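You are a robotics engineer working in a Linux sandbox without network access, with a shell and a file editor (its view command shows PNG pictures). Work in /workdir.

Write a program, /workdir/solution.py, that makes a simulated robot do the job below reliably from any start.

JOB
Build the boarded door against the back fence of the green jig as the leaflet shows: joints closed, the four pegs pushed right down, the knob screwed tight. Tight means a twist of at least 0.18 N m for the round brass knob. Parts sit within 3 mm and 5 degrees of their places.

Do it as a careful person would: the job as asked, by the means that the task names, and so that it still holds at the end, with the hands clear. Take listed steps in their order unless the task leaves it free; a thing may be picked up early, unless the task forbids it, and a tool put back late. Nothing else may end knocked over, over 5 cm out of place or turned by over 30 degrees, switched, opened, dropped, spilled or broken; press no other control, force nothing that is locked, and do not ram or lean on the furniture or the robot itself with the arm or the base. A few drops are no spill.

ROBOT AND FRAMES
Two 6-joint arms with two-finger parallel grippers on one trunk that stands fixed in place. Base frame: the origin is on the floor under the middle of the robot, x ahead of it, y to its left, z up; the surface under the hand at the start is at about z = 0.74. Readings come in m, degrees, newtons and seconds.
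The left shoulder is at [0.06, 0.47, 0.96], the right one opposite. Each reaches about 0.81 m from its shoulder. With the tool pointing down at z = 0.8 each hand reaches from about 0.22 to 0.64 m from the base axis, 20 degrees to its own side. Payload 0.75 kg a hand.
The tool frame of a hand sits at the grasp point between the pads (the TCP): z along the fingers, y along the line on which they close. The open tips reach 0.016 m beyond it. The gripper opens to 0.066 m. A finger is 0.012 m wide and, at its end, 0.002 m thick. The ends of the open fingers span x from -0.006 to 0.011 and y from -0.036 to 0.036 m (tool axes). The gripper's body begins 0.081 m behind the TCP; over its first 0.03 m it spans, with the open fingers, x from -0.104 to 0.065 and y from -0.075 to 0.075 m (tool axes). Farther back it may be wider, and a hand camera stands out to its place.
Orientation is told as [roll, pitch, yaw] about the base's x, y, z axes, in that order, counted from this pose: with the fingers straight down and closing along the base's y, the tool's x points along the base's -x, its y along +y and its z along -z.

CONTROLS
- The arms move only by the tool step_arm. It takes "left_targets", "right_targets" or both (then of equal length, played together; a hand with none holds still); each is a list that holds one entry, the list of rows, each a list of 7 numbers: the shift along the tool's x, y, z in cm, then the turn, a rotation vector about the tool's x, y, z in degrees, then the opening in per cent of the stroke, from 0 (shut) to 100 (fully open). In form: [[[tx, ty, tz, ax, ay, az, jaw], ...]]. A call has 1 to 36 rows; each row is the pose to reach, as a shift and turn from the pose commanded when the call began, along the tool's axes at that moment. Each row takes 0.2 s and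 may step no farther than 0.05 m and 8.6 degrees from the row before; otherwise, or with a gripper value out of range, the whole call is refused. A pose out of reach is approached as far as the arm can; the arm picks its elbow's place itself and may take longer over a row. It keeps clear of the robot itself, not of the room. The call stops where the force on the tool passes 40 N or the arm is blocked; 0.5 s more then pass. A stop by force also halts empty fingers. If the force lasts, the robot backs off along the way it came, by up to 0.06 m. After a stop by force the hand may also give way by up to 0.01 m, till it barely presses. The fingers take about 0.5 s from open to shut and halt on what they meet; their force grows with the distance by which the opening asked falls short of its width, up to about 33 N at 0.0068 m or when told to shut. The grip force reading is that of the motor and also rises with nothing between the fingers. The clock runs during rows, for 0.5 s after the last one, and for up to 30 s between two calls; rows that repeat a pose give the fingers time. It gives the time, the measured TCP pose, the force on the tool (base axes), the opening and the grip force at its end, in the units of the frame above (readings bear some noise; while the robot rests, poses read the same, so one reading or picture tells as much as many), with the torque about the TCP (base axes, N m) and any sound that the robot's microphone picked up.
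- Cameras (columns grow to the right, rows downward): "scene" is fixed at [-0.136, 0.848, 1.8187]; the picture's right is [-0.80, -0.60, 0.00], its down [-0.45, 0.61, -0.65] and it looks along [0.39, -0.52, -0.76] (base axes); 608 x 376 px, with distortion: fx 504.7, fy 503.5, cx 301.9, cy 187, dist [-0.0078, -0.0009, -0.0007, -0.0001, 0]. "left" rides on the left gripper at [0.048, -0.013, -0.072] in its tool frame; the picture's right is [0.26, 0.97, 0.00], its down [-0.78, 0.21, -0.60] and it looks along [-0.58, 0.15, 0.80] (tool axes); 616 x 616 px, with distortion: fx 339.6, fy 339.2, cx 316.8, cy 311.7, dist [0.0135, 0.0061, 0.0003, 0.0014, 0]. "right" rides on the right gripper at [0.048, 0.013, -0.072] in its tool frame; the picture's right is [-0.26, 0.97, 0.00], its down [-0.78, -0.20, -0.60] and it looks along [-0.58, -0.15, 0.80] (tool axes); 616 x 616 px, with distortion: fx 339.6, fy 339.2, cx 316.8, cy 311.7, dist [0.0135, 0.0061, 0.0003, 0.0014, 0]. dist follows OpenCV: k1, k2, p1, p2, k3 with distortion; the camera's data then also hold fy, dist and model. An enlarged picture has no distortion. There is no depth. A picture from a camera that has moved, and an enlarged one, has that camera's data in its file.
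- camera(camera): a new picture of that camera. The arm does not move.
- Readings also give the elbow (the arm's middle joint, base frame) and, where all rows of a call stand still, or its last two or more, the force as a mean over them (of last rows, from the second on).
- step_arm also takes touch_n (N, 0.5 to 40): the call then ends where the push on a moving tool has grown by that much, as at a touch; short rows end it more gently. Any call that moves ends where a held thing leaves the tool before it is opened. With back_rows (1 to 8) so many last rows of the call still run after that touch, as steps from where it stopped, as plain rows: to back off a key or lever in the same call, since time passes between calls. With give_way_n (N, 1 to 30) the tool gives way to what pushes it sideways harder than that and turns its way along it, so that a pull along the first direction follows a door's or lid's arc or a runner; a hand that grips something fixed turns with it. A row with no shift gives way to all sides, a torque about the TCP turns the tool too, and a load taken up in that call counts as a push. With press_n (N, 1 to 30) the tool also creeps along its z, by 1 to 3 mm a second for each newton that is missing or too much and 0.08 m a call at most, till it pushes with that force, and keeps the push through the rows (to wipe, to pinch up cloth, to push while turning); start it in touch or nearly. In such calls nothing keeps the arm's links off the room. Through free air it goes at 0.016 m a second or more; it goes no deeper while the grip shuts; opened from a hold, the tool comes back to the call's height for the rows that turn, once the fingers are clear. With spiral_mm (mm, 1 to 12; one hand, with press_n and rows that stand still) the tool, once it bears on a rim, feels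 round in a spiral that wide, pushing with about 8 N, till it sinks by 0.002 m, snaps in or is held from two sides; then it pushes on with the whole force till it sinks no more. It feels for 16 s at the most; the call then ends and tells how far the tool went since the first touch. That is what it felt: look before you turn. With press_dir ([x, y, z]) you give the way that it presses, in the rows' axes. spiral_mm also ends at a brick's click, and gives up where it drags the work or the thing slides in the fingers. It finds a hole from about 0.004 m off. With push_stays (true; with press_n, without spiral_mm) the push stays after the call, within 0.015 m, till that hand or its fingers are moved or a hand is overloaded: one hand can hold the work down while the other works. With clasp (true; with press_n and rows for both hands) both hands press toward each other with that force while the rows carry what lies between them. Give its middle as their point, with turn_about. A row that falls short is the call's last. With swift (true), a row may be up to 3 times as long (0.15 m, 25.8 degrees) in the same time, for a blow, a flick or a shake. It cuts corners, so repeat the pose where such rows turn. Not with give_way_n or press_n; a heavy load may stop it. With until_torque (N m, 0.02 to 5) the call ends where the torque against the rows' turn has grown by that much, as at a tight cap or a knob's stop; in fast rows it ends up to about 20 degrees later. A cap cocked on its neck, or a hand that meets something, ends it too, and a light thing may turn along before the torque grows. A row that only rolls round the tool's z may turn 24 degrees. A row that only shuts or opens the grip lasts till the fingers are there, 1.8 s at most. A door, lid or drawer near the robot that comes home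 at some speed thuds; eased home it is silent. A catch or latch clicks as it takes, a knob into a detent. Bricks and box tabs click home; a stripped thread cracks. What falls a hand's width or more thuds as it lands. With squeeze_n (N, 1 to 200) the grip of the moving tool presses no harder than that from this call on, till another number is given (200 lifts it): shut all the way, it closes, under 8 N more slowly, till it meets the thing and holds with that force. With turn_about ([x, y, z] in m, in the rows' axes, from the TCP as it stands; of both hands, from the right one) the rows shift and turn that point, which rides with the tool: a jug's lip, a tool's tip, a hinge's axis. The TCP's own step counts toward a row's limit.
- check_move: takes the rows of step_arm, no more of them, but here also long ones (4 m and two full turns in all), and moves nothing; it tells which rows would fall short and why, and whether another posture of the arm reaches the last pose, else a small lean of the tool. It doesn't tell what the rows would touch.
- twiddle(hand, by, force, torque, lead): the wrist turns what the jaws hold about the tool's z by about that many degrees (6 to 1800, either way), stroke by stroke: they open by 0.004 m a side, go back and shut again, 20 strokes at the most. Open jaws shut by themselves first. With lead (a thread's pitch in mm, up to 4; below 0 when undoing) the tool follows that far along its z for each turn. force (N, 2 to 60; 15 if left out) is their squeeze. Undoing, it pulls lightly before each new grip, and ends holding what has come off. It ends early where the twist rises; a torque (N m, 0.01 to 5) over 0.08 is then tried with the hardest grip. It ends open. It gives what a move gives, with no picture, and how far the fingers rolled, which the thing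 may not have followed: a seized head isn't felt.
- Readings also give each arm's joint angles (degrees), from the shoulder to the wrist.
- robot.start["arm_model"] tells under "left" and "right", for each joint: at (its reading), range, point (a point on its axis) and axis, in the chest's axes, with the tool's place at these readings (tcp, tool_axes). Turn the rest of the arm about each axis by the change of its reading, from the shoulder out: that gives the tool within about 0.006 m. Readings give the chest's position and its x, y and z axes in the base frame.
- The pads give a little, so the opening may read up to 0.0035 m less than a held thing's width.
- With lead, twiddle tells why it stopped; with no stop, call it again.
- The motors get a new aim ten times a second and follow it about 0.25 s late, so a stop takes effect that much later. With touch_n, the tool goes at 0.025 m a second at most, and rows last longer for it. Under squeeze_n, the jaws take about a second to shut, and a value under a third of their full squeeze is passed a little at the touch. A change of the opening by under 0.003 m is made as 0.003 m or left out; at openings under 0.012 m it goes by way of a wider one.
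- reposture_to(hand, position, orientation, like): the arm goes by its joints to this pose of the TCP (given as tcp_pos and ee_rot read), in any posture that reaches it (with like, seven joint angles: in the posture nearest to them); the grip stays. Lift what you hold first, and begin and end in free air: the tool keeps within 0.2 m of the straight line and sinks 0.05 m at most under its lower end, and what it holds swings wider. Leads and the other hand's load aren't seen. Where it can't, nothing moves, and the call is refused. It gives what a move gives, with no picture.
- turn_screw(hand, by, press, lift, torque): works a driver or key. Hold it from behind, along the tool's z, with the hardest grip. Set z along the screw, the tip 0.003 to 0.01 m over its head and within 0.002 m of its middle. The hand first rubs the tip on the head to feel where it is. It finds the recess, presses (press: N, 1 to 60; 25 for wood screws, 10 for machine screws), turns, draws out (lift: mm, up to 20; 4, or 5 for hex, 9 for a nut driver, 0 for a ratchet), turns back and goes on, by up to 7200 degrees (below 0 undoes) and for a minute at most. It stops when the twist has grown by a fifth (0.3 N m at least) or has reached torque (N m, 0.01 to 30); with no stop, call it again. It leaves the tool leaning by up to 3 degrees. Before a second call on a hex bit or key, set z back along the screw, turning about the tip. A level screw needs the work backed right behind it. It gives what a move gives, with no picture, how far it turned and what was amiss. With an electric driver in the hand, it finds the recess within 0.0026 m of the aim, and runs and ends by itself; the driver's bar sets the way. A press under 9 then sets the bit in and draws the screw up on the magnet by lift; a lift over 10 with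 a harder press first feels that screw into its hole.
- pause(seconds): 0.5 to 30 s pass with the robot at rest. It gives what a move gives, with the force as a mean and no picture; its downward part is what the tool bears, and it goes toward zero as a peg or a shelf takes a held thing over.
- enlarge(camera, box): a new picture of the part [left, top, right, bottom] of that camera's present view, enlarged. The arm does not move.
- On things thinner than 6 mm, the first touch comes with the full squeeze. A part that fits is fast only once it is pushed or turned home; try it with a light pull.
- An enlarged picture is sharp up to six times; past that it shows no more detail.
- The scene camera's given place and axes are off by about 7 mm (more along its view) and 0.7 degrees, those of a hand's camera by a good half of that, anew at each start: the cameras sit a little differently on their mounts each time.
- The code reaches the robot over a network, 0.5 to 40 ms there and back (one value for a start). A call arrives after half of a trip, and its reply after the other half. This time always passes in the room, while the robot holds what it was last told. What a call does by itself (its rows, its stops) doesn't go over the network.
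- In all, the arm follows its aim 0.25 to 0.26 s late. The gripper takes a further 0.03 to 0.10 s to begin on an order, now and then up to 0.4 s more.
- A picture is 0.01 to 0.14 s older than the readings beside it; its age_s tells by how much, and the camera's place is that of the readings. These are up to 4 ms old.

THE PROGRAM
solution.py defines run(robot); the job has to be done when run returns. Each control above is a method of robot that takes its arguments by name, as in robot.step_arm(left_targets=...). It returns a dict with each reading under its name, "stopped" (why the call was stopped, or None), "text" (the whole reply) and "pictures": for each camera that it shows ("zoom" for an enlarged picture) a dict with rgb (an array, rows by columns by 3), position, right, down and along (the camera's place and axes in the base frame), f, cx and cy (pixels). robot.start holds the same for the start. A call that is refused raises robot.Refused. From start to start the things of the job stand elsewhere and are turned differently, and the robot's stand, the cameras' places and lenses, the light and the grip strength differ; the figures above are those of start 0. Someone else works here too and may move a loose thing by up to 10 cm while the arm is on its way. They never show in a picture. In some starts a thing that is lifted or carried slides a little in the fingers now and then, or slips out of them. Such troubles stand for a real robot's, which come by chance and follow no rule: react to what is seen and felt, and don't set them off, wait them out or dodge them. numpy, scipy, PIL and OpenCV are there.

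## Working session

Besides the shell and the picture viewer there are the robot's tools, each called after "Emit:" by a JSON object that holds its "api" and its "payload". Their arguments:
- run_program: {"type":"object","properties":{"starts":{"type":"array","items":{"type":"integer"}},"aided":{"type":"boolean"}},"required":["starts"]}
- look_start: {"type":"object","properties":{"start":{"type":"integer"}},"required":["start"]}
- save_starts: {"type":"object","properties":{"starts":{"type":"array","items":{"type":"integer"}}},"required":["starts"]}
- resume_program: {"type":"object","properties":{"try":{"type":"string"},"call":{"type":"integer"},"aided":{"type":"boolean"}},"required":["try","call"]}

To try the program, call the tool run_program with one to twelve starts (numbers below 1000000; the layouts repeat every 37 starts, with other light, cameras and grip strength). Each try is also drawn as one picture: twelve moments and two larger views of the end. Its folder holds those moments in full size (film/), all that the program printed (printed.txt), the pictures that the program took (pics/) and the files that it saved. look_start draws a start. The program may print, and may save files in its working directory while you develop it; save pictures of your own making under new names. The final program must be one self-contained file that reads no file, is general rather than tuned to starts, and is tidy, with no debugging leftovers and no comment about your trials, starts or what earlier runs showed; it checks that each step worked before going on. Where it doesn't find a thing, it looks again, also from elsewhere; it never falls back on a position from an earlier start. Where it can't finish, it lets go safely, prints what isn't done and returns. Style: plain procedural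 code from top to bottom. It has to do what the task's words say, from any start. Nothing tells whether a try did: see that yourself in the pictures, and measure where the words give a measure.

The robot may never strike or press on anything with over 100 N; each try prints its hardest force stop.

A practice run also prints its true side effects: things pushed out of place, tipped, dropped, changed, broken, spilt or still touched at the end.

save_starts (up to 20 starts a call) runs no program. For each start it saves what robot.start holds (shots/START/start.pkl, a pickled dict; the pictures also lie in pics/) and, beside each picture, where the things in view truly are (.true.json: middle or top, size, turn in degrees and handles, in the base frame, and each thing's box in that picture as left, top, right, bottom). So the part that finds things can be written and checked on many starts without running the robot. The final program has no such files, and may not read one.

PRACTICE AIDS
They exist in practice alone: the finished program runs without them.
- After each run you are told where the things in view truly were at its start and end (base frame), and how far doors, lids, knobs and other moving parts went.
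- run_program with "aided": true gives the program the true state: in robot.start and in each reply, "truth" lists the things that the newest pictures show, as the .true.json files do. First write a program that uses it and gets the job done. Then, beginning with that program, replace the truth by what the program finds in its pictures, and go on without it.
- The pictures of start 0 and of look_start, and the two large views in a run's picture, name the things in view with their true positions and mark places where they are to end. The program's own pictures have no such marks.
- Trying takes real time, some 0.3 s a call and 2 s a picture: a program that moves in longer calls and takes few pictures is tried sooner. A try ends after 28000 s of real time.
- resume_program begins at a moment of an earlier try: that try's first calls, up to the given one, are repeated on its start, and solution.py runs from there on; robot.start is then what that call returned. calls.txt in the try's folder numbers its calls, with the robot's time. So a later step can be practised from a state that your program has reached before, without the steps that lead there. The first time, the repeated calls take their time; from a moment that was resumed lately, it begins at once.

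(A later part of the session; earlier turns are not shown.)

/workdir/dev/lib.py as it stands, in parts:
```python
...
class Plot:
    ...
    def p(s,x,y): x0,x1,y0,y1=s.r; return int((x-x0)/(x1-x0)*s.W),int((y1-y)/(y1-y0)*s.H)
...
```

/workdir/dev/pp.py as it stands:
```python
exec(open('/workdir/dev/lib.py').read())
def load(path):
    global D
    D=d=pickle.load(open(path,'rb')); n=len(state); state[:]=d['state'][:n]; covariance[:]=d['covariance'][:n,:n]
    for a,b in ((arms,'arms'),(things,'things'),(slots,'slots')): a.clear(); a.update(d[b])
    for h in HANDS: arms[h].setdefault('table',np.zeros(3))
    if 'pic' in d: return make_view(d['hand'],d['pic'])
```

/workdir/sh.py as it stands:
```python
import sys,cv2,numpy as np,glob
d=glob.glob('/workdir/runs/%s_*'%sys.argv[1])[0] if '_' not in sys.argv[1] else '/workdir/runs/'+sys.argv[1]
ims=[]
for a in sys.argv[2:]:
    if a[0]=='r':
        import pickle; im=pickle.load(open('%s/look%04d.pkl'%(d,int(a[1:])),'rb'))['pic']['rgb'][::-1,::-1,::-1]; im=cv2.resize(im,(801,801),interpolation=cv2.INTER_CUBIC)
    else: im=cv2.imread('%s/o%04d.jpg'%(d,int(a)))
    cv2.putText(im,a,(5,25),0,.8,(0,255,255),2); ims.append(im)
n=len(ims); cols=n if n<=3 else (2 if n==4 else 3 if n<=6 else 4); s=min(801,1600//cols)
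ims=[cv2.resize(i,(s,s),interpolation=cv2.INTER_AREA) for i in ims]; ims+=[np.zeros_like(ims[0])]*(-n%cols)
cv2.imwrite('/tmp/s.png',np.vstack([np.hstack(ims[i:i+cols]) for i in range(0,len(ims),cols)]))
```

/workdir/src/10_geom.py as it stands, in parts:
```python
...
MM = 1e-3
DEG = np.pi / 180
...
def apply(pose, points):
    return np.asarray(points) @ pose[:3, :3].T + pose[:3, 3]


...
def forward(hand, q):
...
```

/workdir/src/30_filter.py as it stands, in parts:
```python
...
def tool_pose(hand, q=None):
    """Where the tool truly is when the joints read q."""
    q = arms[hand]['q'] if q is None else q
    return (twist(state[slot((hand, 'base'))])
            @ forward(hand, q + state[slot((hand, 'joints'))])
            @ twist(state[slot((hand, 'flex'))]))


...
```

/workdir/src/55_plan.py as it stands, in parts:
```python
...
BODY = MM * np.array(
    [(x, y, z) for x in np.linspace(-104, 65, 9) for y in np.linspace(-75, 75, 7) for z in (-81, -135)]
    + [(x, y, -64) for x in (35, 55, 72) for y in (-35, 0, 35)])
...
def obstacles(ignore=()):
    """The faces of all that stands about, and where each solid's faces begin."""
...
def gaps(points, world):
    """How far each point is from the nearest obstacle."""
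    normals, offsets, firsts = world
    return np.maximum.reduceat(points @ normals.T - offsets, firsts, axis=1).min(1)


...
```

Emit:
{"api": "run_program", "payload": {"starts": [0,3,4,5,6,9,16], "aided": true}}

```text
start 0: the program ran to its end; ended at 1813 s after 986 calls; force stops 0; side effects: none; picture: runs/033_start0/film.png
truly, at the start (base frame, m): plain stile middle [0.47, 0.273, 0.75], turned 2.0 degrees; studded stile middle [0.416, -0.109, 0.758], turned 3.0 degrees; door rail middle [0.427, 0.367, 0.75], turned -85.0 degrees; door rail middle [0.439, -0.198, 0.75], turned -76.0 degrees; pale door board middle [0.45, 0.437, 0.748], turned -2.0 degrees; dark door board middle [0.456, 0.523, 0.748], turned 10.0 degrees; pale door board middle [0.461, -0.344, 0.748], turned 129.0 degrees; walnut peg middle [0.635, 0.482, 0.764], turned -92.0 degrees; walnut peg middle [0.634, 0.448, 0.764], turned -92.0 degrees; walnut peg middle [0.633, 0.414, 0.764], turned -92.0 degrees; walnut peg middle [0.632, 0.38, 0.764], turned -92.0 degrees; brass knob rose middle [0.677, -0.125, 0.768], turned -101.0 degrees; round brass knob middle [0.665, -0.183, 0.781], turned -101.0 degrees; knob block middle [0.671, -0.154, 0.755], turned -101.0 degrees
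truly, at the end (base frame, m): plain stile middle [0.575, 0.074, 0.762], turned -90.0 degrees; studded stile middle [0.415, 0.074, 0.769], turned -90.0 degrees; door rail middle [0.495, 0.184, 0.762], turned -90.0 degrees; door rail middle [0.495, -0.036, 0.762], turned 90.0 degrees; pale door board middle [0.535, 0.074, 0.76], turned 90.0 degrees; dark door board middle [0.495, 0.074, 0.76], turned 90.0 degrees; pale door board middle [0.455, 0.074, 0.76], turned 90.0 degrees; walnut peg middle [0.42, 0.184, 0.77], turned 101.0 degrees; walnut peg middle [0.57, 0.184, 0.77], turned -147.0 degrees; walnut peg middle [0.57, -0.036, 0.77], turned -33.0 degrees; walnut peg middle [0.42, -0.036, 0.77], turned -169.0 degrees; brass knob rose middle [0.416, 0.074, 0.774], turned -131.0 degrees; round brass knob middle [0.415, 0.074, 0.792], turned -71.0 degrees; short lattice strip middle [0.465, -0.614, 0.758], turned 0.0 degrees; short lattice strip middle [0.465, -0.648, 0.758], turned 0.0 degrees; strip rack middle [0.465, -0.665, 0.747], turned -90.0 degrees
   ps2 ss1 lr2 rr1 db4 l3 fpb3 lpb2 pb3 kb0 k1 r1 p13 p23 p33 p43 pics 40 cpu 68 MB 339
  done peg 1 470
DROP peg 2 [-157.6   44.6   34.3] 486
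The peg 2 takes another try: dropped.
  done peg 2 550
DROP peg 3 [-95.7 218.2   2. ] 566
The peg 3 takes another try: dropped.
  done peg 3 613
  done peg 4 637
DROP rose [-73.5 -70.2  32.4] 659
The rose takes another try: dropped.
  done rose 732
DROP knob [-153.4  -56.    37.7] 748
The knob takes another try: dropped.
  done knob 955
The door is built.

start 3: the program ran to its end; ended at 3327 s after 1607 calls; force stops 3, the hardest at 47 N; side effects: none; picture: runs/033_start3/film.png
truly, at the start (base frame, m): plain stile middle [0.383, 0.321, 0.75], turned -9.0 degrees; studded stile middle [0.468, -0.07, 0.758], turned -178.0 degrees; door rail middle [0.396, 0.4, 0.75], turned -88.0 degrees; door rail middle [0.35, -0.18, 0.75], turned 83.0 degrees; pale door board middle [0.358, 0.467, 0.748], turned -1.0 degrees; dark door board middle [0.341, 0.582, 0.748], turned -13.0 degrees; pale door board middle [0.331, -0.275, 0.748], turned -166.0 degrees; walnut peg middle [0.551, 0.506, 0.764], turned -75.0 degrees; walnut peg middle [0.56, 0.473, 0.764], turned -75.0 degrees; walnut peg middle [0.676, 0.294, 0.758], turned 1.0 degrees; walnut peg middle [0.612, 0.338, 0.758], turned -26.0 degrees; brass knob rose middle [0.559, -0.2, 0.768], turned -84.0 degrees; round brass knob middle [0.565, -0.26, 0.781], turned -84.0 degrees; knob block middle [0.562, -0.23, 0.755], turned -84.0 degrees
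truly, at the end (base frame, m): plain stile middle [0.525, 0.124, 0.762], turned -90.0 degrees; studded stile middle [0.365, 0.125, 0.769], turned -90.0 degrees; door rail middle [0.445, 0.235, 0.762], turned -90.0 degrees; door rail middle [0.445, 0.015, 0.762], turned 90.0 degrees; pale door board middle [0.485, 0.125, 0.76], turned -90.0 degrees; dark door board middle [0.446, 0.125, 0.76], turned -90.0 degrees; pale door board middle [0.406, 0.125, 0.76], turned 90.0 degrees; walnut peg middle [0.52, 0.234, 0.77], turned -93.0 degrees; walnut peg middle [0.445, 0.195, 0.786], turned -103.0 degrees; walnut peg middle [0.37, 0.235, 0.77], turned -90.0 degrees; walnut peg middle [0.578, 0.24, 0.745], turned 13.0 degrees; brass knob rose middle [0.365, 0.124, 0.774], turned 37.0 degrees; round brass knob middle [0.365, 0.125, 0.792], turned -66.0 degrees; short lattice strip middle [0.415, -0.564, 0.758], turned 0.0 degrees; short lattice strip middle [0.415, -0.598, 0.758], turned 0.0 degrees; strip rack middle [0.415, -0.615, 0.747], turned -90.0 degrees
   ps2 ss3 lr3 rr3 db4 l6 fpb3 lpb2 pb4 kb3 k3 r3 p14 p24 p34 p44 pics 39 cpu 66 MB 333
The left rail takes another try: the left arm stopped: stopped in row 7 (left hand): the held thing left the tool; the commanded pose is now the measured one.
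The dark board takes another try: the left arm stopped: stopped in row 5 (left hand): the held thing left the tool; the commanded pose is now the measured one.
  done peg 1 532
DROP peg 2 [ 36.3 101.4  26.3] 546
The peg 2 takes another try: dropped.
The peg 2 takes another try: something is in the way of the left hand.
The peg 2 takes another try: the left arm stopped: stopped in row 4 (left hand): the force on the tool passed its limit at 40 N (the readings are from after the stop); the commanded pose is now the measured one.
The peg 2 takes another try: the left arm stopped: stopped in row 7 (left hand): the force on the tool passed its limit at 47 N (the readings are from after the stop); the commanded pose is now the measured one.
The peg 2 takes another try: the left arm stopped: stopped in row 4 (left hand): the force on the tool passed its limit at 40 N (the readings are from after the stop); the commanded pose is now the measured one.
The peg 2 takes another try: something is in the way of the left hand.
The peg 2 takes another try: something is in the way of the left hand.
FAILED peg 2 the peg 2 could not be fitted
  done peg 2 813
  done peg 3 835
DROP peg 4 [-100.3   70.4   35.1] 851
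The peg 4 takes another try: dropped.
The peg 4 takes another try: the peg 4 cannot be found.
The peg 4 takes another try: the fingers missed the peg 4.
The peg 4 takes another try: the peg 4 cannot be found.
FAILED peg 4 the peg 4 could not be fitted
  done peg 4 1255
DROP rose [ -89.3 -130.9   34.7] 1273
The rose takes another try: dropped.
  done rose 1370
DROP knob [-143.5 -166.8   32.3] 1383
The knob takes another try: dropped.
  done knob 1578
The door is built.

start 4: the program ran to its end; ended at 3485 s after 1711 calls; force stops 1, the hardest at 51 N; side effects: none; picture: runs/033_start4/film.png
truly, at the start (base frame, m): plain stile middle [0.378, 0.261, 0.75], turned 5.0 degrees; studded stile middle [0.396, -0.121, 0.758], turned 11.0 degrees; door rail middle [0.39, 0.349, 0.75], turned -91.0 degrees; door rail middle [0.403, -0.209, 0.75], turned 90.0 degrees; pale door board middle [0.358, 0.428, 0.748], turned 5.0 degrees; dark door board middle [0.336, 0.538, 0.748], turned -15.0 degrees; pale door board middle [0.349, -0.274, 0.748], turned -179.0 degrees; walnut peg middle [0.574, 0.477, 0.764], turned -72.0 degrees; walnut peg middle [0.526, 0.338, 0.758], turned 103.0 degrees; brass knob rose middle [0.667, -0.21, 0.768], turned -120.0 degrees; round brass knob middle [0.637, -0.262, 0.781], turned -120.0 degrees; knob block middle [0.652, -0.236, 0.755], turned -120.0 degrees
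truly, at the end (base frame, m): plain stile middle [0.525, 0.074, 0.762], turned -90.0 degrees; studded stile middle [0.365, 0.075, 0.769], turned -90.0 degrees; door rail middle [0.445, 0.185, 0.762], turned -90.0 degrees; door rail middle [0.445, -0.035, 0.762], turned 90.0 degrees; pale door board middle [0.485, 0.075, 0.76], turned 90.0 degrees; dark door board middle [0.446, 0.075, 0.76], turned 90.0 degrees; pale door board middle [0.406, 0.075, 0.76], turned 90.0 degrees; walnut peg middle [0.52, 0.184, 0.77], turned 33.0 degrees; walnut peg middle [0.64, 0.296, 0.758], turned 39.0 degrees; walnut peg middle [0.52, -0.036, 0.77], turned -38.0 degrees; walnut peg middle [0.37, 0.185, 0.77], turned 101.0 degrees; brass knob rose middle [0.365, 0.075, 0.774], turned -98.0 degrees; round brass knob middle [0.365, 0.075, 0.792], turned 108.0 degrees; short lattice strip middle [0.415, -0.614, 0.758], turned 0.0 degrees; short lattice strip middle [0.415, -0.648, 0.758], turned 0.0 degrees; strip rack middle [0.415, -0.665, 0.747], turned -90.0 degrees
   ps4 ss3 lr4 rr3 db5 l6 fpb5 lpb5 pb6 kb3 k3 r4 p15 p25 p34 p46 pics 42 cpu 67 MB 338
DROP peg 1 [ 23.3 368.3  43.3] 506
The peg 1 takes another try: dropped.
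The peg 1 takes another try: something is in the way of the left hand.
The peg 1 takes another try: something is in the way of the left hand.
The peg 1 takes another try: something is in the way of the left hand.
The peg 1 takes another try: the left arm stopped: stopped in row 1 (left hand): the force on the tool passed its limit at 51 N (the readings are from after the stop); the commanded pose is now the measured one.
  done peg 1 742
  done peg 2 772
The peg 3 takes another try: the peg 3 is not there.
The peg 3 takes another try: no way to move the peg 3.
The peg 3 takes another try: no way to move the peg 3.
The peg 3 takes another try: no way to move the peg 3.
  done peg 3 971
The peg 4 takes another try: the peg 4 is not there.
The peg 4 takes another try: something is in the way of the left hand.
The peg 4 takes another try: no way to move the peg 4.
The peg 4 takes another try: no way to move the peg 4.
The peg 4 takes another try: no way to move the peg 4.
The peg 4 takes another try: no way to move the peg 4.
The peg 4 takes another try: the peg 4 cannot be found.
FAILED peg 4 the peg 4 could not be fitted
  done peg 4 1334
DROP rose [  45.7 -207.2   52.7] 1352
The rose takes another try: dropped.
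  done rose 1448
DROP knob [-145.4 -131.4   32.5] 1462
The knob takes another try: dropped.
While putting down the knob, the knob is not seen in the hand.
The knob takes another try: the left arm stopped: stopped in row 5 (left hand): the held thing left the tool; the commanded pose is now the measured one.
  done knob 1683
The door is built.

start 5: the program ran to its end; ended at 1961 s after 1057 calls; force stops 0; side effects: none; picture: runs/033_start5/film.png
truly, at the start (base frame, m): plain stile middle [0.368, 0.321, 0.75], turned -172.0 degrees; studded stile middle [0.407, -0.065, 0.758], turned -174.0 degrees; door rail middle [0.332, 0.396, 0.75], turned 90.0 degrees; door rail middle [0.397, -0.171, 0.75], turned -104.0 degrees; pale door board middle [0.368, 0.486, 0.748], turned -5.0 degrees; dark door board middle [0.515, 0.602, 0.748], turned 3.0 degrees; pale door board middle [0.469, -0.36, 0.748], turned -19.0 degrees; walnut peg middle [0.542, 0.521, 0.764], turned -94.0 degrees; walnut peg middle [0.54, 0.488, 0.764], turned -94.0 degrees; walnut peg middle [0.731, 0.343, 0.758], turned -115.0 degrees; walnut peg middle [0.573, 0.315, 0.758], turned -101.0 degrees; brass knob rose middle [0.543, -0.201, 0.768], turned -80.0 degrees; round brass knob middle [0.553, -0.261, 0.781], turned -80.0 degrees; leaflet middle [0.711, 0.054, 0.873], turned -92.0 degrees; peg block middle [0.538, 0.471, 0.749], turned -94.0 degrees; knob block middle [0.548, -0.231, 0.755], turned -80.0 degrees
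truly, at the end (base frame, m): plain stile middle [0.525, 0.124, 0.762], turned -90.0 degrees; studded stile middle [0.365, 0.125, 0.769], turned -90.0 degrees; door rail middle [0.445, 0.234, 0.762], turned -90.0 degrees; door rail middle [0.445, 0.015, 0.762], turned 90.0 degrees; pale door board middle [0.485, 0.125, 0.76], turned -90.0 degrees; dark door board middle [0.445, 0.125, 0.76], turned -90.0 degrees; pale door board middle [0.405, 0.125, 0.76], turned -90.0 degrees; walnut peg middle [0.37, 0.235, 0.77], turned 56.0 degrees; walnut peg middle [0.37, 0.015, 0.77], turned 79.0 degrees; walnut peg middle [0.641, 0.288, 0.745], turned -79.0 degrees; walnut peg middle [0.52, 0.015, 0.77], turned -169.0 degrees; brass knob rose middle [0.366, 0.125, 0.774], turned -52.0 degrees; round brass knob middle [0.365, 0.125, 0.792], turned 48.0 degrees; short lattice strip middle [0.415, -0.564, 0.758], turned 0.0 degrees; short lattice strip middle [0.415, -0.598, 0.758], turned 0.0 degrees; strip rack middle [0.415, -0.615, 0.747], turned -90.0 degrees
   ps0 ss7 lr1 rr2 db2 l7 fpb1 lpb2 pb1 kb2 k3 r3 p12 p21 p32 p41 pics 35 cpu 60 MB 324
DROP peg 1 [ 73.9 162.1  54.1] 456
The peg 1 takes another try: dropped.
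The peg 1 takes another try: no way to move the peg 1.
The peg 1 takes another try: no way to move the peg 1.
The peg 1 takes another try: no way to move the peg 1.
The peg 1 takes another try: no way to move the peg 1.
The peg 1 takes another try: no way to move the peg 1.
The peg 1 takes another try: no way to move the peg 1.
FAILED peg 1 the peg 1 could not be fitted
  done peg 1 638
  done peg 2 665
  done peg 3 693
DROP peg 4 [-19.4 320.8  17.8] 707
The peg 4 takes another try: dropped.
  done peg 4 758
DROP rose [-112.3  -94.8   36.6] 775
The rose takes another try: dropped.
  done rose 824
DROP knob [-132.9 -189.7   21.4] 840
The knob takes another try: dropped.
  done knob 1028
The door is built.

start 6: the program ran to its end; ended at 2575 s after 1304 calls; force stops 0; side effects: none; picture: runs/033_start6/film.png
truly, at the start (base frame, m): plain stile middle [0.45, 0.137, 0.75], turned 0.0 degrees; studded stile middle [0.462, -0.283, 0.758], turned -176.0 degrees; door rail middle [0.371, 0.214, 0.75], turned -94.0 degrees; door rail middle [0.405, -0.356, 0.75], turned 96.0 degrees; pale door board middle [0.338, 0.298, 0.748], turned -6.0 degrees; dark door board middle [0.409, 0.396, 0.748], turned -18.0 degrees; pale door board middle [0.337, -0.514, 0.748], turned 92.0 degrees; walnut peg middle [0.558, 0.329, 0.764], turned -81.0 degrees; walnut peg middle [0.563, 0.295, 0.764], turned -81.0 degrees; walnut peg middle [0.569, 0.262, 0.764], turned -81.0 degrees; walnut peg middle [0.574, 0.228, 0.764], turned -81.0 degrees; brass knob rose middle [0.583, -0.406, 0.768], turned -96.0 degrees; round brass knob middle [0.577, -0.466, 0.781], turned -96.0 degrees; peg block middle [0.566, 0.279, 0.749], turned -81.0 degrees; knob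 block middle [0.58, -0.436, 0.755], turned -96.0 degrees; leaflet middle [0.738, -0.14, 0.873], turned -94.0 degrees
truly, at the end (base frame, m): plain stile middle [0.525, -0.076, 0.762], turned -90.0 degrees; studded stile middle [0.365, -0.075, 0.769], turned -90.0 degrees; door rail middle [0.445, 0.035, 0.762], turned -90.0 degrees; door rail middle [0.445, -0.185, 0.762], turned 90.0 degrees; pale door board middle [0.485, -0.075, 0.76], turned 90.0 degrees; dark door board middle [0.445, -0.075, 0.76], turned 90.0 degrees; pale door board middle [0.406, -0.075, 0.76], turned 90.0 degrees; walnut peg middle [0.37, 0.035, 0.77], turned -102.0 degrees; walnut peg middle [0.362, 0.136, 0.745], turned -178.0 degrees; walnut peg middle [0.555, 0.124, 0.745], turned -65.0 degrees; brass knob rose middle [0.365, -0.074, 0.774], turned -143.0 degrees; round brass knob middle [0.365, -0.075, 0.792], turned -92.0 degrees; knob block middle [0.579, -0.436, 0.755], turned -95.0 degrees; short lattice strip middle [0.415, -0.764, 0.758], turned 0.0 degrees; peg block middle [0.568, 0.279, 0.749], turned -81.0 degrees; short lattice strip middle [0.415, -0.798, 0.758], turned 0.0 degrees
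   ps4 ss2 lr3 rr2 db4 l6 fpb4 lpb1 pb4 kb2 k2 r2 p14 p24 p34 p44 pics 38 cpu 64 MB 337
The first pale board takes another try: the left arm stopped: stopped in row 5 (left hand): the held thing left the tool; the commanded pose is now the measured one.
DROP peg 1 [-11.2 189.2  15.5] 495
The peg 1 takes another try: dropped.
The peg 1 takes another try: no way to move the peg 1.
The peg 1 takes another try: no way to move the peg 1.
The peg 1 takes another try: no way to move the peg 1.
The peg 1 takes another try: no way to move the peg 1.
The peg 1 takes another try: no way to move the peg 1.
The peg 1 takes another try: no way to move the peg 1.
FAILED peg 1 the peg 1 could not be fitted
  done peg 1 701
  done peg 2 746
  done peg 3 774
DROP peg 4 [-181.5  133.5   49.6] 791
The peg 4 takes another try: dropped.
The peg 4 takes another try: something is in the way of the right hand.
The peg 4 takes another try: something is in the way of the right hand.
The peg 4 takes another try: something is in the way of the right hand.
The peg 4 takes another try: something is in the way of the right hand.
The peg 4 takes another try: something is in the way of the right hand.
The peg 4 takes another try: something is in the way of the right hand.
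FAILED peg 4 the peg 4 could not be fitted
  done peg 4 1042
DROP rose [ -56.1 -192.    19.9] 1059
The rose takes another try: dropped.
  done rose 1107
DROP knob [-102.8 -119.4   33.4] 1124
The knob takes another try: dropped.
  done knob 1276
The door is built.

start 9: the program ran to its end; ended at 2381 s after 1157 calls; force stops 0; side effects: none; picture: runs/033_start9/film.png
truly, at the start (base frame, m): plain stile middle [0.422, 0.193, 0.75], turned -2.0 degrees; studded stile middle [0.488, -0.22, 0.758], turned -178.0 degrees; door rail middle [0.45, 0.26, 0.75], turned -90.0 degrees; door rail middle [0.438, -0.31, 0.75], turned 88.0 degrees; pale door board middle [0.419, 0.334, 0.748], turned -172.0 degrees; dark door board middle [0.43, 0.411, 0.748], turned 2.0 degrees; pale door board middle [0.442, -0.447, 0.748], turned 107.0 degrees; walnut peg middle [0.528, 0.14, 0.758], turned 113.0 degrees; brass knob rose middle [0.695, -0.268, 0.768], turned -108.0 degrees; round brass knob middle [0.677, -0.325, 0.781], turned -108.0 degrees; knob block middle [0.686, -0.296, 0.755], turned -108.0 degrees
truly, at the end (base frame, m): plain stile middle [0.575, -0.025, 0.762], turned -90.0 degrees; studded stile middle [0.415, -0.025, 0.769], turned -90.0 degrees; door rail middle [0.495, 0.085, 0.762], turned -90.0 degrees; door rail middle [0.495, -0.135, 0.762], turned 90.0 degrees; pale door board middle [0.535, -0.025, 0.76], turned -90.0 degrees; dark door board middle [0.495, -0.025, 0.76], turned 90.0 degrees; pale door board middle [0.456, -0.025, 0.76], turned 90.0 degrees; walnut peg middle [0.42, 0.085, 0.77], turned -101.0 degrees; walnut peg middle [0.57, 0.085, 0.77], turned 59.0 degrees; brass knob rose middle [0.415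, -0.024, 0.775], turned -29.0 degrees; round brass knob middle [0.461, -0.168, 0.774], turned -138.0 degrees; short lattice strip middle [0.465, -0.714, 0.758], turned 0.0 degrees; short lattice strip middle [0.465, -0.748, 0.758], turned 0.0 degrees; peg block middle [0.601, 0.338, 0.749], turned -79.0 degrees; strip rack middle [0.465, -0.765, 0.747], turned -90.0 degrees; long lattice strip middle [0.465, -0.782, 0.758], turned 0.0 degrees
   ps7 ss6 lr7 rr6 db7 l3 fpb8 lpb6 pb7 kb5 k6 r5 p17 p27 p37 p47 pics 48 cpu 80 MB 369
  done peg 1 498
DROP peg 2 [-179.9  150.6   34. ] 515
The peg 2 takes another try: dropped.
  done peg 2 602
  done peg 3 629
DROP peg 4 [-122.4  158.2   32.8] 642
The peg 4 takes another try: dropped.
The peg 4 takes another try: no way to move the peg 4.
The peg 4 takes another try: no way to move the peg 4.
The peg 4 takes another try: no way to move the peg 4.
The peg 4 takes another try: something is in the way of the left hand.
The peg 4 takes another try: something is in the way of the left hand.
The peg 4 takes another try: no way to move the peg 4.
FAILED peg 4 the peg 4 could not be fitted
  done peg 4 854
DROP rose [-66.  -85.9  39.9] 872
The rose takes another try: dropped.
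  done rose 918
DROP knob [-133.3 -143.    34.3] 933
The knob takes another try: dropped.
The knob takes another try: something is in the way of the right hand.
The knob takes another try: the knob is not on the stud.
The knob takes another try: something is in the way of the right hand.
The knob takes another try: something is in the way of the right hand.
The knob takes another try: something is in the way of the right hand.
The knob takes another try: no way to move the knob.
FAILED knob the knob could not be fitted
  done knob 1126
The door is built.

start 16: the program ran to its end; ended at 1961 s after 1057 calls; force stops 0; side effects: none; picture: runs/033_start16/film.png
truly, at the start (base frame, m): plain stile middle [0.56, 0.211, 0.75], turned -2.0 degrees; studded stile middle [0.578, -0.173, 0.758], turned -180.0 degrees; door rail middle [0.513, 0.316, 0.75], turned -86.0 degrees; door rail middle [0.402, -0.356, 0.75], turned -31.0 degrees; pale door board middle [0.438, 0.382, 0.748], turned 1.0 degrees; dark door board middle [0.481, 0.474, 0.748], turned 11.0 degrees; pale door board middle [0.592, -0.393, 0.748], turned -99.0 degrees; walnut peg middle [0.644, 0.442, 0.764], turned -73.0 degrees; walnut peg middle [0.654, 0.409, 0.764], turned -73.0 degrees; walnut peg middle [0.664, 0.376, 0.764], turned -73.0 degrees; walnut peg middle [0.702, 0.35, 0.758], turned 166.0 degrees; brass knob rose middle [0.73, -0.263, 0.768], turned -102.0 degrees; round brass knob middle [0.718, -0.322, 0.781], turned -102.0 degrees; knob block middle [0.724, -0.292, 0.755], turned -102.0 degrees
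truly, at the end (base frame, m): plain stile middle [0.625, 0.025, 0.762], turned -90.0 degrees; studded stile middle [0.465, 0.025, 0.769], turned -90.0 degrees; door rail middle [0.545, 0.135, 0.762], turned -90.0 degrees; door rail middle [0.545, -0.085, 0.762], turned 90.0 degrees; pale door board middle [0.585, 0.025, 0.76], turned 90.0 degrees; dark door board middle [0.545, 0.025, 0.76], turned 90.0 degrees; pale door board middle [0.505, 0.025, 0.76], turned -90.0 degrees; walnut peg middle [0.62, 0.135, 0.77], turned -79.0 degrees; walnut peg middle [0.62, -0.086, 0.77], turned -146.0 degrees; walnut peg middle [0.47, -0.085, 0.77], turned 79.0 degrees; walnut peg middle [0.47, 0.135, 0.77], turned -169.0 degrees; brass knob rose middle [0.465, 0.025, 0.774], turned -137.0 degrees; round brass knob middle [0.465, 0.025, 0.792], turned -52.0 degrees; short lattice strip middle [0.515, -0.664, 0.758], turned 0.0 degrees; short lattice strip middle [0.515, -0.698, 0.758], turned 0.0 degrees; strip rack middle [0.515, -0.715, 0.747], turned -90.0 degrees
   ps4 ss1 lr5 rr1 db5 l6 fpb4 lpb1 pb5 kb1 k2 r2 p15 p25 p35 p45 pics 57 cpu 75 MB 322
  done peg 1 541
DROP peg 2 [-62.4 270.9   2.5] 558
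The peg 2 takes another try: dropped.
  done peg 2 627
  done peg 3 655
DROP peg 4 [ -4.5 290.9  22.3] 669
The peg 4 takes another try: dropped.
  done peg 4 740
DROP rose [ -17.  -165.9   39.2] 759
The rose takes another try: dropped.
  done rose 819
DROP knob [ -66.5 -177.9   25. ] 832
The knob takes another try: dropped.
  done knob 1027
The door is built.
```

```bash
cd /workdir/runs; awk '/DROP peg 2/{f=1} f' 033_start3/trace.txt | grep -v "  v[0-9]" | cut -c1-190 | head -48
```

```text
c546 t1028 DROP peg 2 [ 36.3 101.4  26.3]
c549 t1032 glide left [582.7 229.6 858.7] miss [0.5 0.6 1. ] 0.3 F [-0.8  0.2 -3.3] o 18.0
c553 t1040 glide right [ 297.1 -461.5 1039. ] miss [-0.4  0.4 -0.2] 0.2 F [ 0.9  0.4 -2.4] o 47.4
c558 t1050     err pb(-0.4,3.9)
c568 t1070     err ps(0.7,4.2) p1(0.6,3.2)
c571 t1076     err ps(0.7,3.9) fpb(1.1,3.1) pb(-0.3,3.9) p3(0.6,4.0) db(0.2,3.4) p1(0.4,2.8)
c579 t1096 # point peg 2 26.3
c579 t1096 # plan peg 2 [(np.float64(9.2), 'left', -40), (np.float64(11.3), 'left', -40), (np.float64(11.0), 'left', -40), (np.float64(9.5), 'left', -50)]
c582 t1105 glide left [571.7 273.4 787.4] miss [1.9 1.1 1.1] 0.7 F [-3.2  0.4  3.2] o 66.0
c584 t1106     err ps(0.7,3.8)
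c586 t1110 glide left [573.7 266.3 770.1] miss [8.2 7.9 9.6] 1.6 F [-5.8  4.2 10.6] o 26.0
c587 t1111 glide left [573.7 266.3 770.1] miss [8.7 7.7 9.2] 1.7 F [ 2.5  4.6 12.9] o 25.9
c588 t1113 glide left [573.7 266.3 770.1] miss [8.6 7.8 9.1] 1.9 F [ 2.4  5.2 14.5] o 25.7
c589 t1114 glide left [573.7 266.3 770.1] miss [8.6 7.7 9.1] 1.9 F [ 2.3  5.6 15.6] o 25.4
c590 t1116 glide left [573.7 266.3 770.1] miss [8.5 7.7 9.1] 1.8 F [ 2.7  6.6 18.8] o 25.3
c592 t1119 glide left [582.2 274.  819.2] miss [-5.7 -3.4 -7.6] 1.5 F [ 7.5 -0.3 -4.6] o 26.0
c593 t1120 glide left [576.4 270.6 821.2] miss [-6.7 -3.9 -7. ] 1.5 F [ 7.8 -0.6 -3.9] o 26.0
c597 t1129 glide right [ 299.7 -456.3 1038.6] miss [-1.1  0.3  0.8] 0.0 F [ 0.  -0.1 -3.2] o 47.4
c602 t1139     err pb(-0.4,3.9)
c609 t1156     err ss(0.3,2.2) rr(1.6,2.4) fpb(0.7,3.7) lpb(0.1,3.2) db(-0.1,3.1)
c612 t1164     err ps(-0.1,3.9) ss(0.6,2.1) rr(1.6,2.2) fpb(0.9,3.2) lpb(0.3,2.9) kb(1.5,1.8) db(0.1,2.8)
c614 t1168     err ps(-0.1,4.0) pb(-0.4,3.9) p3(0.7,3.9) lr(-0.3,2.9) p1(-0.2,2.9)
c616 t1174     err ps(0.5,3.8) ss(0.7,2.1) rr(1.7,2.2) fpb(1.1,3.2) lpb(0.3,2.9) p3(0.6,3.9) lr(0.1,2.7) db(0.2,2.9) p1(0.2,2.6)
c618 t1177     err fpb(1.1,3.2) kb(1.6,1.9) p3(0.6,3.9) lr(-0.0,2.7) db(0.2,2.9) p1(0.1,2.6)
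c623 t1189 # point peg 2 25.7
c623 t1189 # plan peg 2 [(np.float64(9.9), 'left', -40), (np.float64(11.8), 'left', -40), (np.float64(11.6), 'left', -40), (np.float64(9.8), 'left', -50)]
c626 t1198 glide left [568.9 268.1 788.9] miss [2.2 1.9 5.3] 0.6 F [-1.4  2.7  9. ] o 66.0
c627 t1200 glide left [568.9 268.1 788.9] miss [2.4 1.8 5.1] 0.5 F [-7.6  4.3  8.3] o 66.0
c628 t1201 glide left [568.9 268.1 788.9] miss [3.7 4.4 3.9] 0.8 F [-2.   3.7  9.6] o 65.8
c629 t1202 glide left [568.9 268.1 788.9] miss [3.6 5.2 2.9] 0.9 F [ 0.3  5.  11.8] o 66.0
c630 t1203 glide left [568.9 268.1 788.9] miss [3.5 5.1 2.9] 0.8 F [-2.7  6.2 10.4] o 65.8
c632 t1204     err kb(1.6,1.9) k(1.7,2.4)
c634 t1208 STOP stopped in row 4 (left hand): the force on the tool passed its limit at 40 N (the readings are from after the stop); the commanded pose is now the measured one
c636 t1211 glide left [573.  270.2 827.8] miss [ 2.4 -3.3 10.4] 1.6 F [ 6.5 -0.7 -3.4] o 26.0
c640 t1219 glide right [ 300.2 -456.1 1038.5] miss [-0.1 -0.2  0.9] 0.2 F [-0.2  0.7 -3.5] o 47.4
c646 t1229     err pb(-0.4,3.9)
c653 t1248     err ps(-0.8,3.5) pb(-0.4,3.9) lr(0.1,2.7) p1(0.3,3.3)
c655 t1253     err ps(0.4,3.3) fpb(1.1,2.9) p3(0.6,3.9) db(0.2,2.7) p1(0.5,3.2)
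c663 t1274 # point peg 2 9.1
c663 t1274 # plan peg 2 [(np.float64(5.6), 'left', 40), (np.float64(7.6), 'left', 40), (np.float64(7.6), 'left', 40), (np.float64(7.6), 'left', 40)]
c665 t1280 glide left [569.  260.5 792.2] miss [ 1.5 -1.9  6.9] 0.8 F [-1.8  1.   9.7] o 66.0
c666 t1281 glide left [569.  260.5 792.2] miss [ 1.5 -1.9  6.7] 0.6 F [-8.9  3.7 11.3] o 65.9
c667 t1282 glide left [569.  260.5 792.2] miss [ 1.7 -2.   6.6] 0.7 F [-4.1  0.7 12.4] o 65.8
c668 t1284 glide left [569.  260.5 792.2] miss [ 1.8 -1.9  6.6] 0.7 F [-3.6  1.5 16.3] o 65.9
c669 t1285 glide left [569.  260.5 792.2] miss [ 1.8 -1.9  6.4] 0.7 F [-7.6  2.2 18.1] o 65.8
c671 t1286     err ps(0.5,3.3) pb(-0.4,3.9) p1(0.4,3.3)
c673 t1290 STOP stopped in row 7 (left hand): the force on the tool passed its limit at 47 N (the readings are from after the stop); the commanded pose is now the measured one
c675 t1293 glide left [565.9 263.2 826.8] miss [ 5.2 -0.3  9.2] 1.5 F [ 0.1  0.6 -3.2] o 25.8
```

```bash
cd /workdir/runs; awk '/DROP peg 4/{f=1} f' 033_start6/trace.txt | grep -v "  v[0-9]" | cut -c1-190 | head -30; echo; awk '/DROP peg 1/{f=1} f' 033_start6/trace.txt | grep "#" | cut -c1-190 | head -8;  awk '/DROP peg 1/{f=1} f' 033_start5/trace.txt | grep "#" | cut -c1-190 | head -6
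```

```text
c791 t1599 DROP peg 4 [-181.5  133.5   49.6]
c794 t1603 glide left [369.2  55.4 881.2] miss [-0.8  0.4 -0.3] 0.4 F [ 0.  -0.4 -3.4] o 18.0
c798 t1612 glide right [ 296.8 -461.  1040.6] miss [-1.1 -0.6 -0.3] 0.2 F [ 0.2  0.3 -3.3] o 29.8
c804 t1621     err pb(2.1,0.1)
c815 t1654     err ss(2.8,0.4) pb(2.1,0.1)
c817 t1660     err ss(2.6,0.5) lr(3.3,-0.0) p3(2.2,0.6)
c819 t1665 # point peg 4 29.5
c819 t1665 # plan peg 4 [(np.float64(8.2), 'right', -40), (np.float64(9.2), 'right', -40), (np.float64(10.1), 'right', -40), (np.float64(10.3), 'right', -40)]
c824 t1680 glide right [366.3 105.1 786.8] miss [ 2.6 -0.1  0.3] 0.7 F [-3.7 -4.9  3.3] o 65.8
c826 t1681     err pb(2.2,0.1)
c828 t1684 glide right [365.7 114.1 769.4] miss [ 0.2 -0.6  0.7] 0.4 F [-3.7 -6.   3.7] o 25.8
c829 t1686 glide right [365.4 120.9 755. ] miss [ 6.2  4.  17.5] 1.6 F [ -8.1 -15.8  19. ] o 25.8
c831 t1689 glide right [371.9 125.4 812.6] miss [-0.7  0.6  1.3] 0.3 F [ 4.2  5.5 -5.2] o 25.8
c832 t1691 glide right [371.2 125.9 821.7] miss [ 0.2 -0.   1.1] 0.2 F [ 3.5  6.8 -4.3] o 25.8
c837 t1701 glide left [ 300.6  460.  1043.8] miss [-1.8 -0.1 -0.1] 0.1 F [-1.2 -0.6 -2.5] o 65.5
c841 t1708     err pb(2.2,0.0)
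c850 t1729     err ss(0.6,0.4) lr(2.2,-0.4) pb(2.2,0.0)
c854 t1740     err ss(1.5,0.4) lr(2.8,-0.3) rr(0.4,0.7) db(2.1,-0.2) lpb(1.7,-1.0) p1(3.4,-0.1) p3(1.9,0.3)
c863 t1765 # point peg 4 31.9
c863 t1765 # plan peg 4 [(np.float64(10.0), 'right', -40), (np.float64(11.0), 'right', -40), (np.float64(11.9), 'right', -40), (np.float64(11.9), 'right', -40)]
c867 t1779 glide right [366.2 104.6 786.9] miss [ 1.9  0.3 -0.2] 0.6 F [-3.  -4.8  3.1] o 25.8
c869 t1780     err ss(1.5,0.5) pb(2.2,0.1) p3(2.0,0.3)
c871 t1784 glide right [365.7 113.5 768.7] miss [ 1.  -0.1  1.1] 0.2 F [-2.5 -3.6  3.2] o 25.8
c872 t1785 glide right [365.2 120.4 754.2] miss [ 8.3  2.8 17.6] 1.8 F [ -9.6 -17.5  19.8] o 25.8
c874 t1789 glide right [373.6 123.3 811.8] miss [ 0.3 -0.1  1.4] 0.4 F [ 5.9  7.1 -3.8] o 25.8
c875 t1790 glide right [373.9 123.1 822.6] miss [-0.6 -0.4  1.4] 0.2 F [ 5.4  6.9 -3.9] o 25.8
c880 t1800 glide left [ 297.6  460.7 1040.9] miss [-0.8  0.1  0.4] 0.2 F [ 0.2 -1.5 -3. ] o 65.5
c884 t1807     err pb(2.2,0.0)
c891 t1824     err ss(2.7,0.4) lr(3.8,-0.5) p3(3.0,-0.1)
c893 t1830     err ps(1.8,-0.5) lr(3.9,-0.6) p1(3.4,-0.2)

c531 t1051 # point peg 1 -33.8
c531 t1051 # plan peg 1 [(np.float64(inf), 'left', 0), (np.float64(inf), 'left', 0), (np.float64(inf), 'left', 0), (np.float64(inf), 'left', 0)]
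c558 t1108 # point peg 1 23.8
c558 t1108 # plan peg 1 [(np.float64(inf), 'left', 0), (np.float64(inf), 'left', 0), (np.float64(inf), 'left', 0), (np.float64(inf), 'left', 0)]
c596 t1205 # point peg 1 -21.7
c596 t1205 # plan peg 1 [(np.float64(inf), 'left', 0), (np.float64(inf), 'left', 0), (np.float64(inf), 'left', 0), (np.float64(inf), 'left', 0)]
c626 t1267 # point peg 1 19.3
c626 t1267 # plan peg 1 [(np.float64(inf), 'left', 0), (np.float64(inf), 'left', 0), (np.float64(inf), 'left', 0), (np.float64(inf), 'left', 0)]
c486 t950 # point peg 1 -23.0
c486 t950 # plan peg 1 [(np.float64(inf), 'left', 0), (np.float64(inf), 'left', 0), (np.float64(inf), 'left', 0), (np.float64(inf), 'left', 0)]
c509 t993 # point peg 1 23.7
c509 t993 # plan peg 1 [(np.float64(inf), 'left', 0), (np.float64(inf), 'left', 0), (np.float64(inf), 'left', 0), (np.float64(inf), 'left', 0)]
c539 t1060 # point peg 1 21.6
c539 t1060 # plan peg 1 [(np.float64(inf), 'left', 0), (np.float64(inf), 'left', 0), (np.float64(inf), 'left', 0), (np.float64(inf), 'left', 0)]
```

```bash
cd /workdir; export OMP_NUM_THREADS=1; cat > dev/g1.py <<'E'
exec(open('/workdir/dev/pp.py').read())
import glob,sys
np.set_printoptions(precision=1,suppress=True,linewidth=200)
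def sends(run):
    f=open('/workdir/runs/%s/sends.pkl'%run,'rb'); out=[]
    while True:
        try: out.append(pickle.load(f))
        except EOFError: return out
for run in ['033_start%d'%k for k in (0,3,4,5,6,9,16)]:
    looks=sorted(int(p[-8:-4]) for p in glob.glob('/workdir/runs/%s/look*.pkl'%run)); last=-9; cur=None
    for s in sends(run):
        h=s['hand']; T=forward(h,s['q'])
        tilt=np.arccos(-T[2,2])/DEG
        if s['n']<480 or T[2,3]>.81 or tilt<28: continue
        n=max(k for k in looks if k<=s['n'])
        if n!=cur:
            D=pickle.load(open('/workdir/runs/%s/look%04d.pkl'%(run,n),'rb')); D.pop('pic'); pickle.dump(D,open('/tmp/l.pkl','wb')); load('/tmp/l.pkl'); cur=n
        T=tool_pose(h,s['q']); g=gaps(apply(T,BODY),obstacles()); F=np.linalg.norm(s['F'])
        if (F>14 and g.min()<.025 or g.min()<.003) and s['n']>last+12:
            print(run[4:],s['n'],h[0],'tilt %.0f'%tilt,'xz %.2f yz %.2f'%(T[2,0],T[2,1]),'tcp',T[:3,3]/MM,'F',s['F'],'gap %.0f'%(g.min()/MM),BODY[g.argmin()]/MM); last=s['n']
E
python3 dev/g1.py
```

```text
start0 651 r tilt 41 xz -0.65 yz -0.01 tcp [ 672.9 -125.8  783. ] F [13.   4.9 -3.2] gap 16 [ 35. -35. -64.]
start3 588 l tilt 53 xz -0.78 yz -0.04 tcp [582.3 271.7 779.1] F [ 2.4  5.2 14.5] gap 19 [ 65.  50. -81.]
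start3 747 l tilt 52 xz -0.78 yz 0.02 tcp [576.9 273.5 784.9] F [-11.8   9.7  19.2] gap 21 [ 72.   0. -64.]
start3 802 l tilt 52 xz -0.77 yz 0.12 tcp [578.6 271.7 783. ] F [-4.4  5.3 15.2] gap 24 [ 72.  35. -64.]
start4 544 l tilt 40 xz 0.63 yz -0.05 tcp [555.8 369.4 761.9] F [-6.  -0.4 10.2] gap 2 [-104.    0.  -81.]
start4 590 l tilt 40 xz 0.63 yz -0.08 tcp [555.9 369.9 762.2] F [-4.4  0.4 10.5] gap 1 [-104.    0.  -81.]
start4 630 l tilt 51 xz -0.76 yz 0.14 tcp [548.8 373.6 771. ] F [-2.7  0.4  6.4] gap -1 [ 72.   0. -64.]
start4 667 l tilt 37 xz -0.56 yz 0.21 tcp [548.  365.9 762.6] F [-13.4   3.4  14. ] gap 9 [ 55.  35. -64.]
start4 714 l tilt 35 xz 0.57 yz 0.08 tcp [556.  368.8 757.3] F [-11.2   2.6  12.5] gap 9 [-104.   25.  -81.]
start4 945 l tilt 42 xz -0.65 yz 0.14 tcp [464.  364.6 761.4] F [-13.    0.7  16. ] gap 11 [ 65. -75. -81.]
start4 968 l tilt 51 xz 0.77 yz 0.00 tcp [377.8 200.5 789.7] F [-9.8  4.4 12.2] gap 3 [-104.  -75.  -81.]
start4 1053 l tilt 42 xz 0.66 yz 0.02 tcp [413.5 184.4 788.1] F [-8.2  7.8 15. ] gap 6 [-104.  -75.  -81.]
start6 824 r tilt 48 xz -0.76 yz 0.00 tcp [368.8 105.  787.1] F [-3.7 -4.9  3.3] gap 3 [ 72.   0. -64.]
start6 867 r tilt 49 xz -0.77 yz 0.04 tcp [368.2 104.9 786.7] F [-3.  -4.8  3.1] gap 0 [ 72.   0. -64.]
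start6 905 r tilt 40 xz 0.65 yz 0.02 tcp [365.  108.8 768. ] F [-5.4 -7.3  2.8] gap -9 [-104.    0.  -81.]
start6 937 r tilt 48 xz 0.77 yz -0.02 tcp [370.7  99.6 791.3] F [-4.5 -7.6  9.6] gap -8 [-104.    0.  -81.]
start6 987 r tilt 45 xz 0.72 yz -0.00 tcp [367.1  99.  786.9] F [-4.1 -4.3  3. ] gap -4 [-104.    0.  -81.]
start6 1025 r tilt 50 xz -0.74 yz -0.27 tcp [362.9 101.3 787.7] F [-1.9 -4.1  4.6] gap 3 [ 72.   0. -64.]
start9 555 l tilt 40 xz -0.65 yz -0.09 tcp [412.  159.1 761.3] F [-7.8  6.3 10.3] gap 20 [ 72.  35. -64.]
start9 773 l tilt 78 xz -0.98 yz -0.12 tcp [443.2 119.8 799.4] F [-11.   13.3  24.8] gap -5 [ 72. -35. -64.]
start16 714 l tilt 42 xz -0.62 yz -0.29 tcp [614.4 333.5 763.8] F [-11.4   3.9  12.5] gap 16 [ 72.  35. -64.]
start16 737 l tilt 54 xz 0.80 yz -0.01 tcp [457.5 -75.6 785.1] F [-3.9  5.2  5.5] gap -1 [-104.  -75.  -81.]
start16 798 r tilt 29 xz -0.52 yz -0.00 tcp [ 643.5 -157.9  760.4] F [-9.9 -3.7 12. ] gap 24 [ 65.  75. -81.]
start16 1042 l tilt 31 xz 0.34 yz 0.33 tcp [430.1 -50.9 771.8] F [-20.9   9.5   2.4] gap 23 [ 35. -35. -64.]
```

```bash
cd /workdir; ls runs/033_start3/film | head -30; python3 sh.py 033_start3 584 632 671; python3 -c "
import cv2; print(cv2.imread('/tmp/s.png').shape, cv2.imread('/workdir/runs/033_start3/film.png').shape)"
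```

```text
00_0s.png
01_89s.png
02_156s.png
03_335s.png
04_516s.png
05_882s.png
06_1094s.png
07_1498s.png
08_1856s.png
09_2550s.png
10_2983s.png
11_3327s.png
(533, 1599, 3) (1000, 1280, 3)
```

View /workdir/runs/033_start3/film.png

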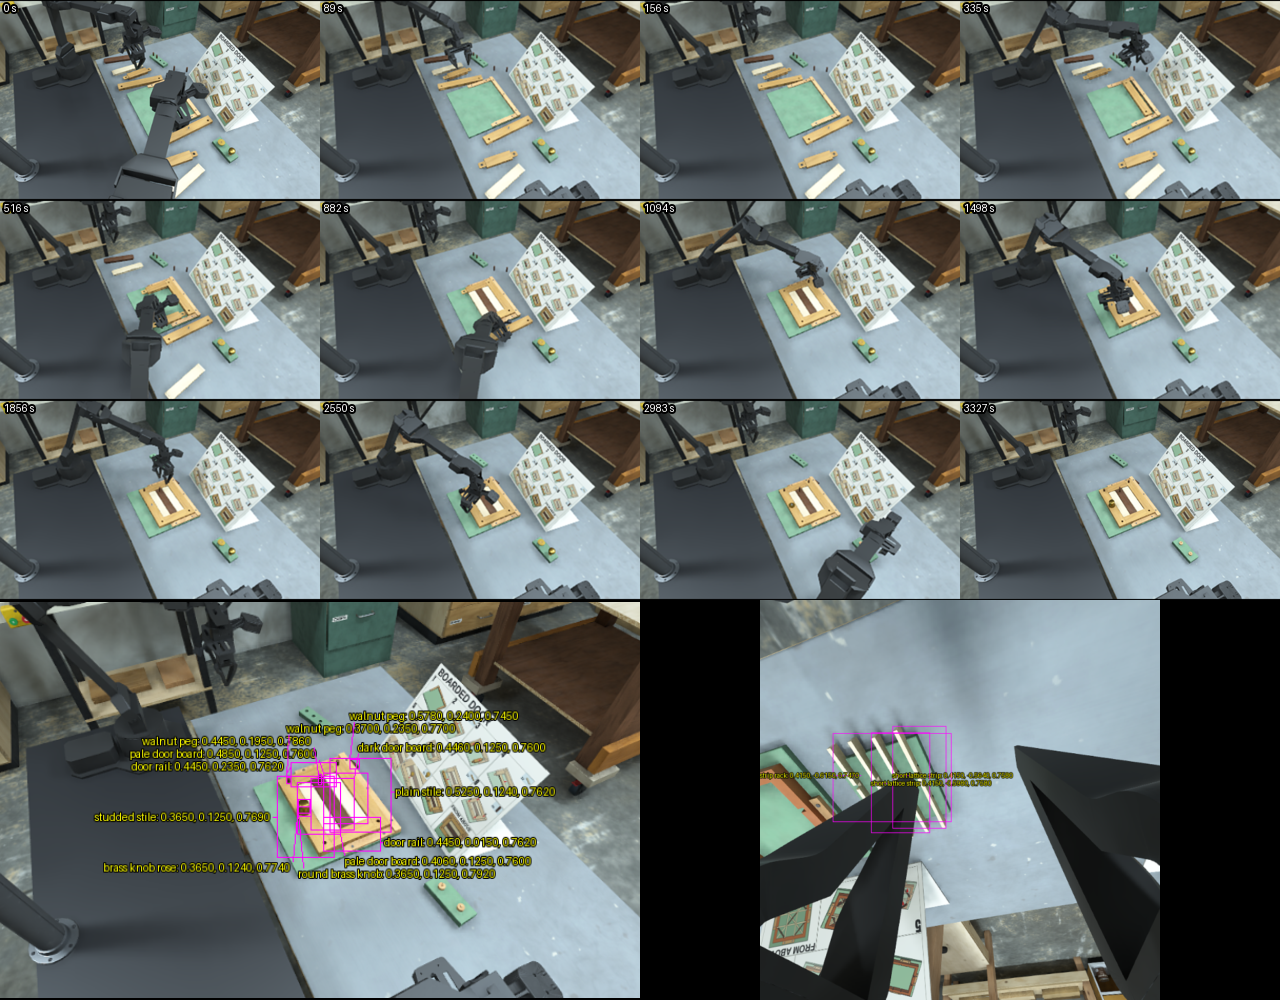

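```bash
cd /workdir; python3 -c "
import cv2,numpy as np,glob
a=[cv2.imread(p) for p in ['runs/033_start3/film/06_1094s.png','runs/033_start3/film/07_1498s.png','runs/033_start3/film/08_1856s.png','runs/033_start3/film/00_0s.png']]
print(a[0].shape); h,w=a[0].shape[:2]
def c(i,x,y): 
    s=w/320; im=a[i][max(0,int((y-45)*s)):int((y+45)*s),int((x-55)*s):int((x+55)*s)]; im=cv2.resize(im,(600,490),interpolation=cv2.INTER_CUBIC); return np.uint8(255*(im/255)**.6)
cv2.imwrite('/tmp/s.png',np.vstack([np.hstack([c(0,165,65),c(1,160,85)]),np.hstack([c(2,160,55),c(3,160,75)])]))"
```

```text
(400, 640, 3)
```

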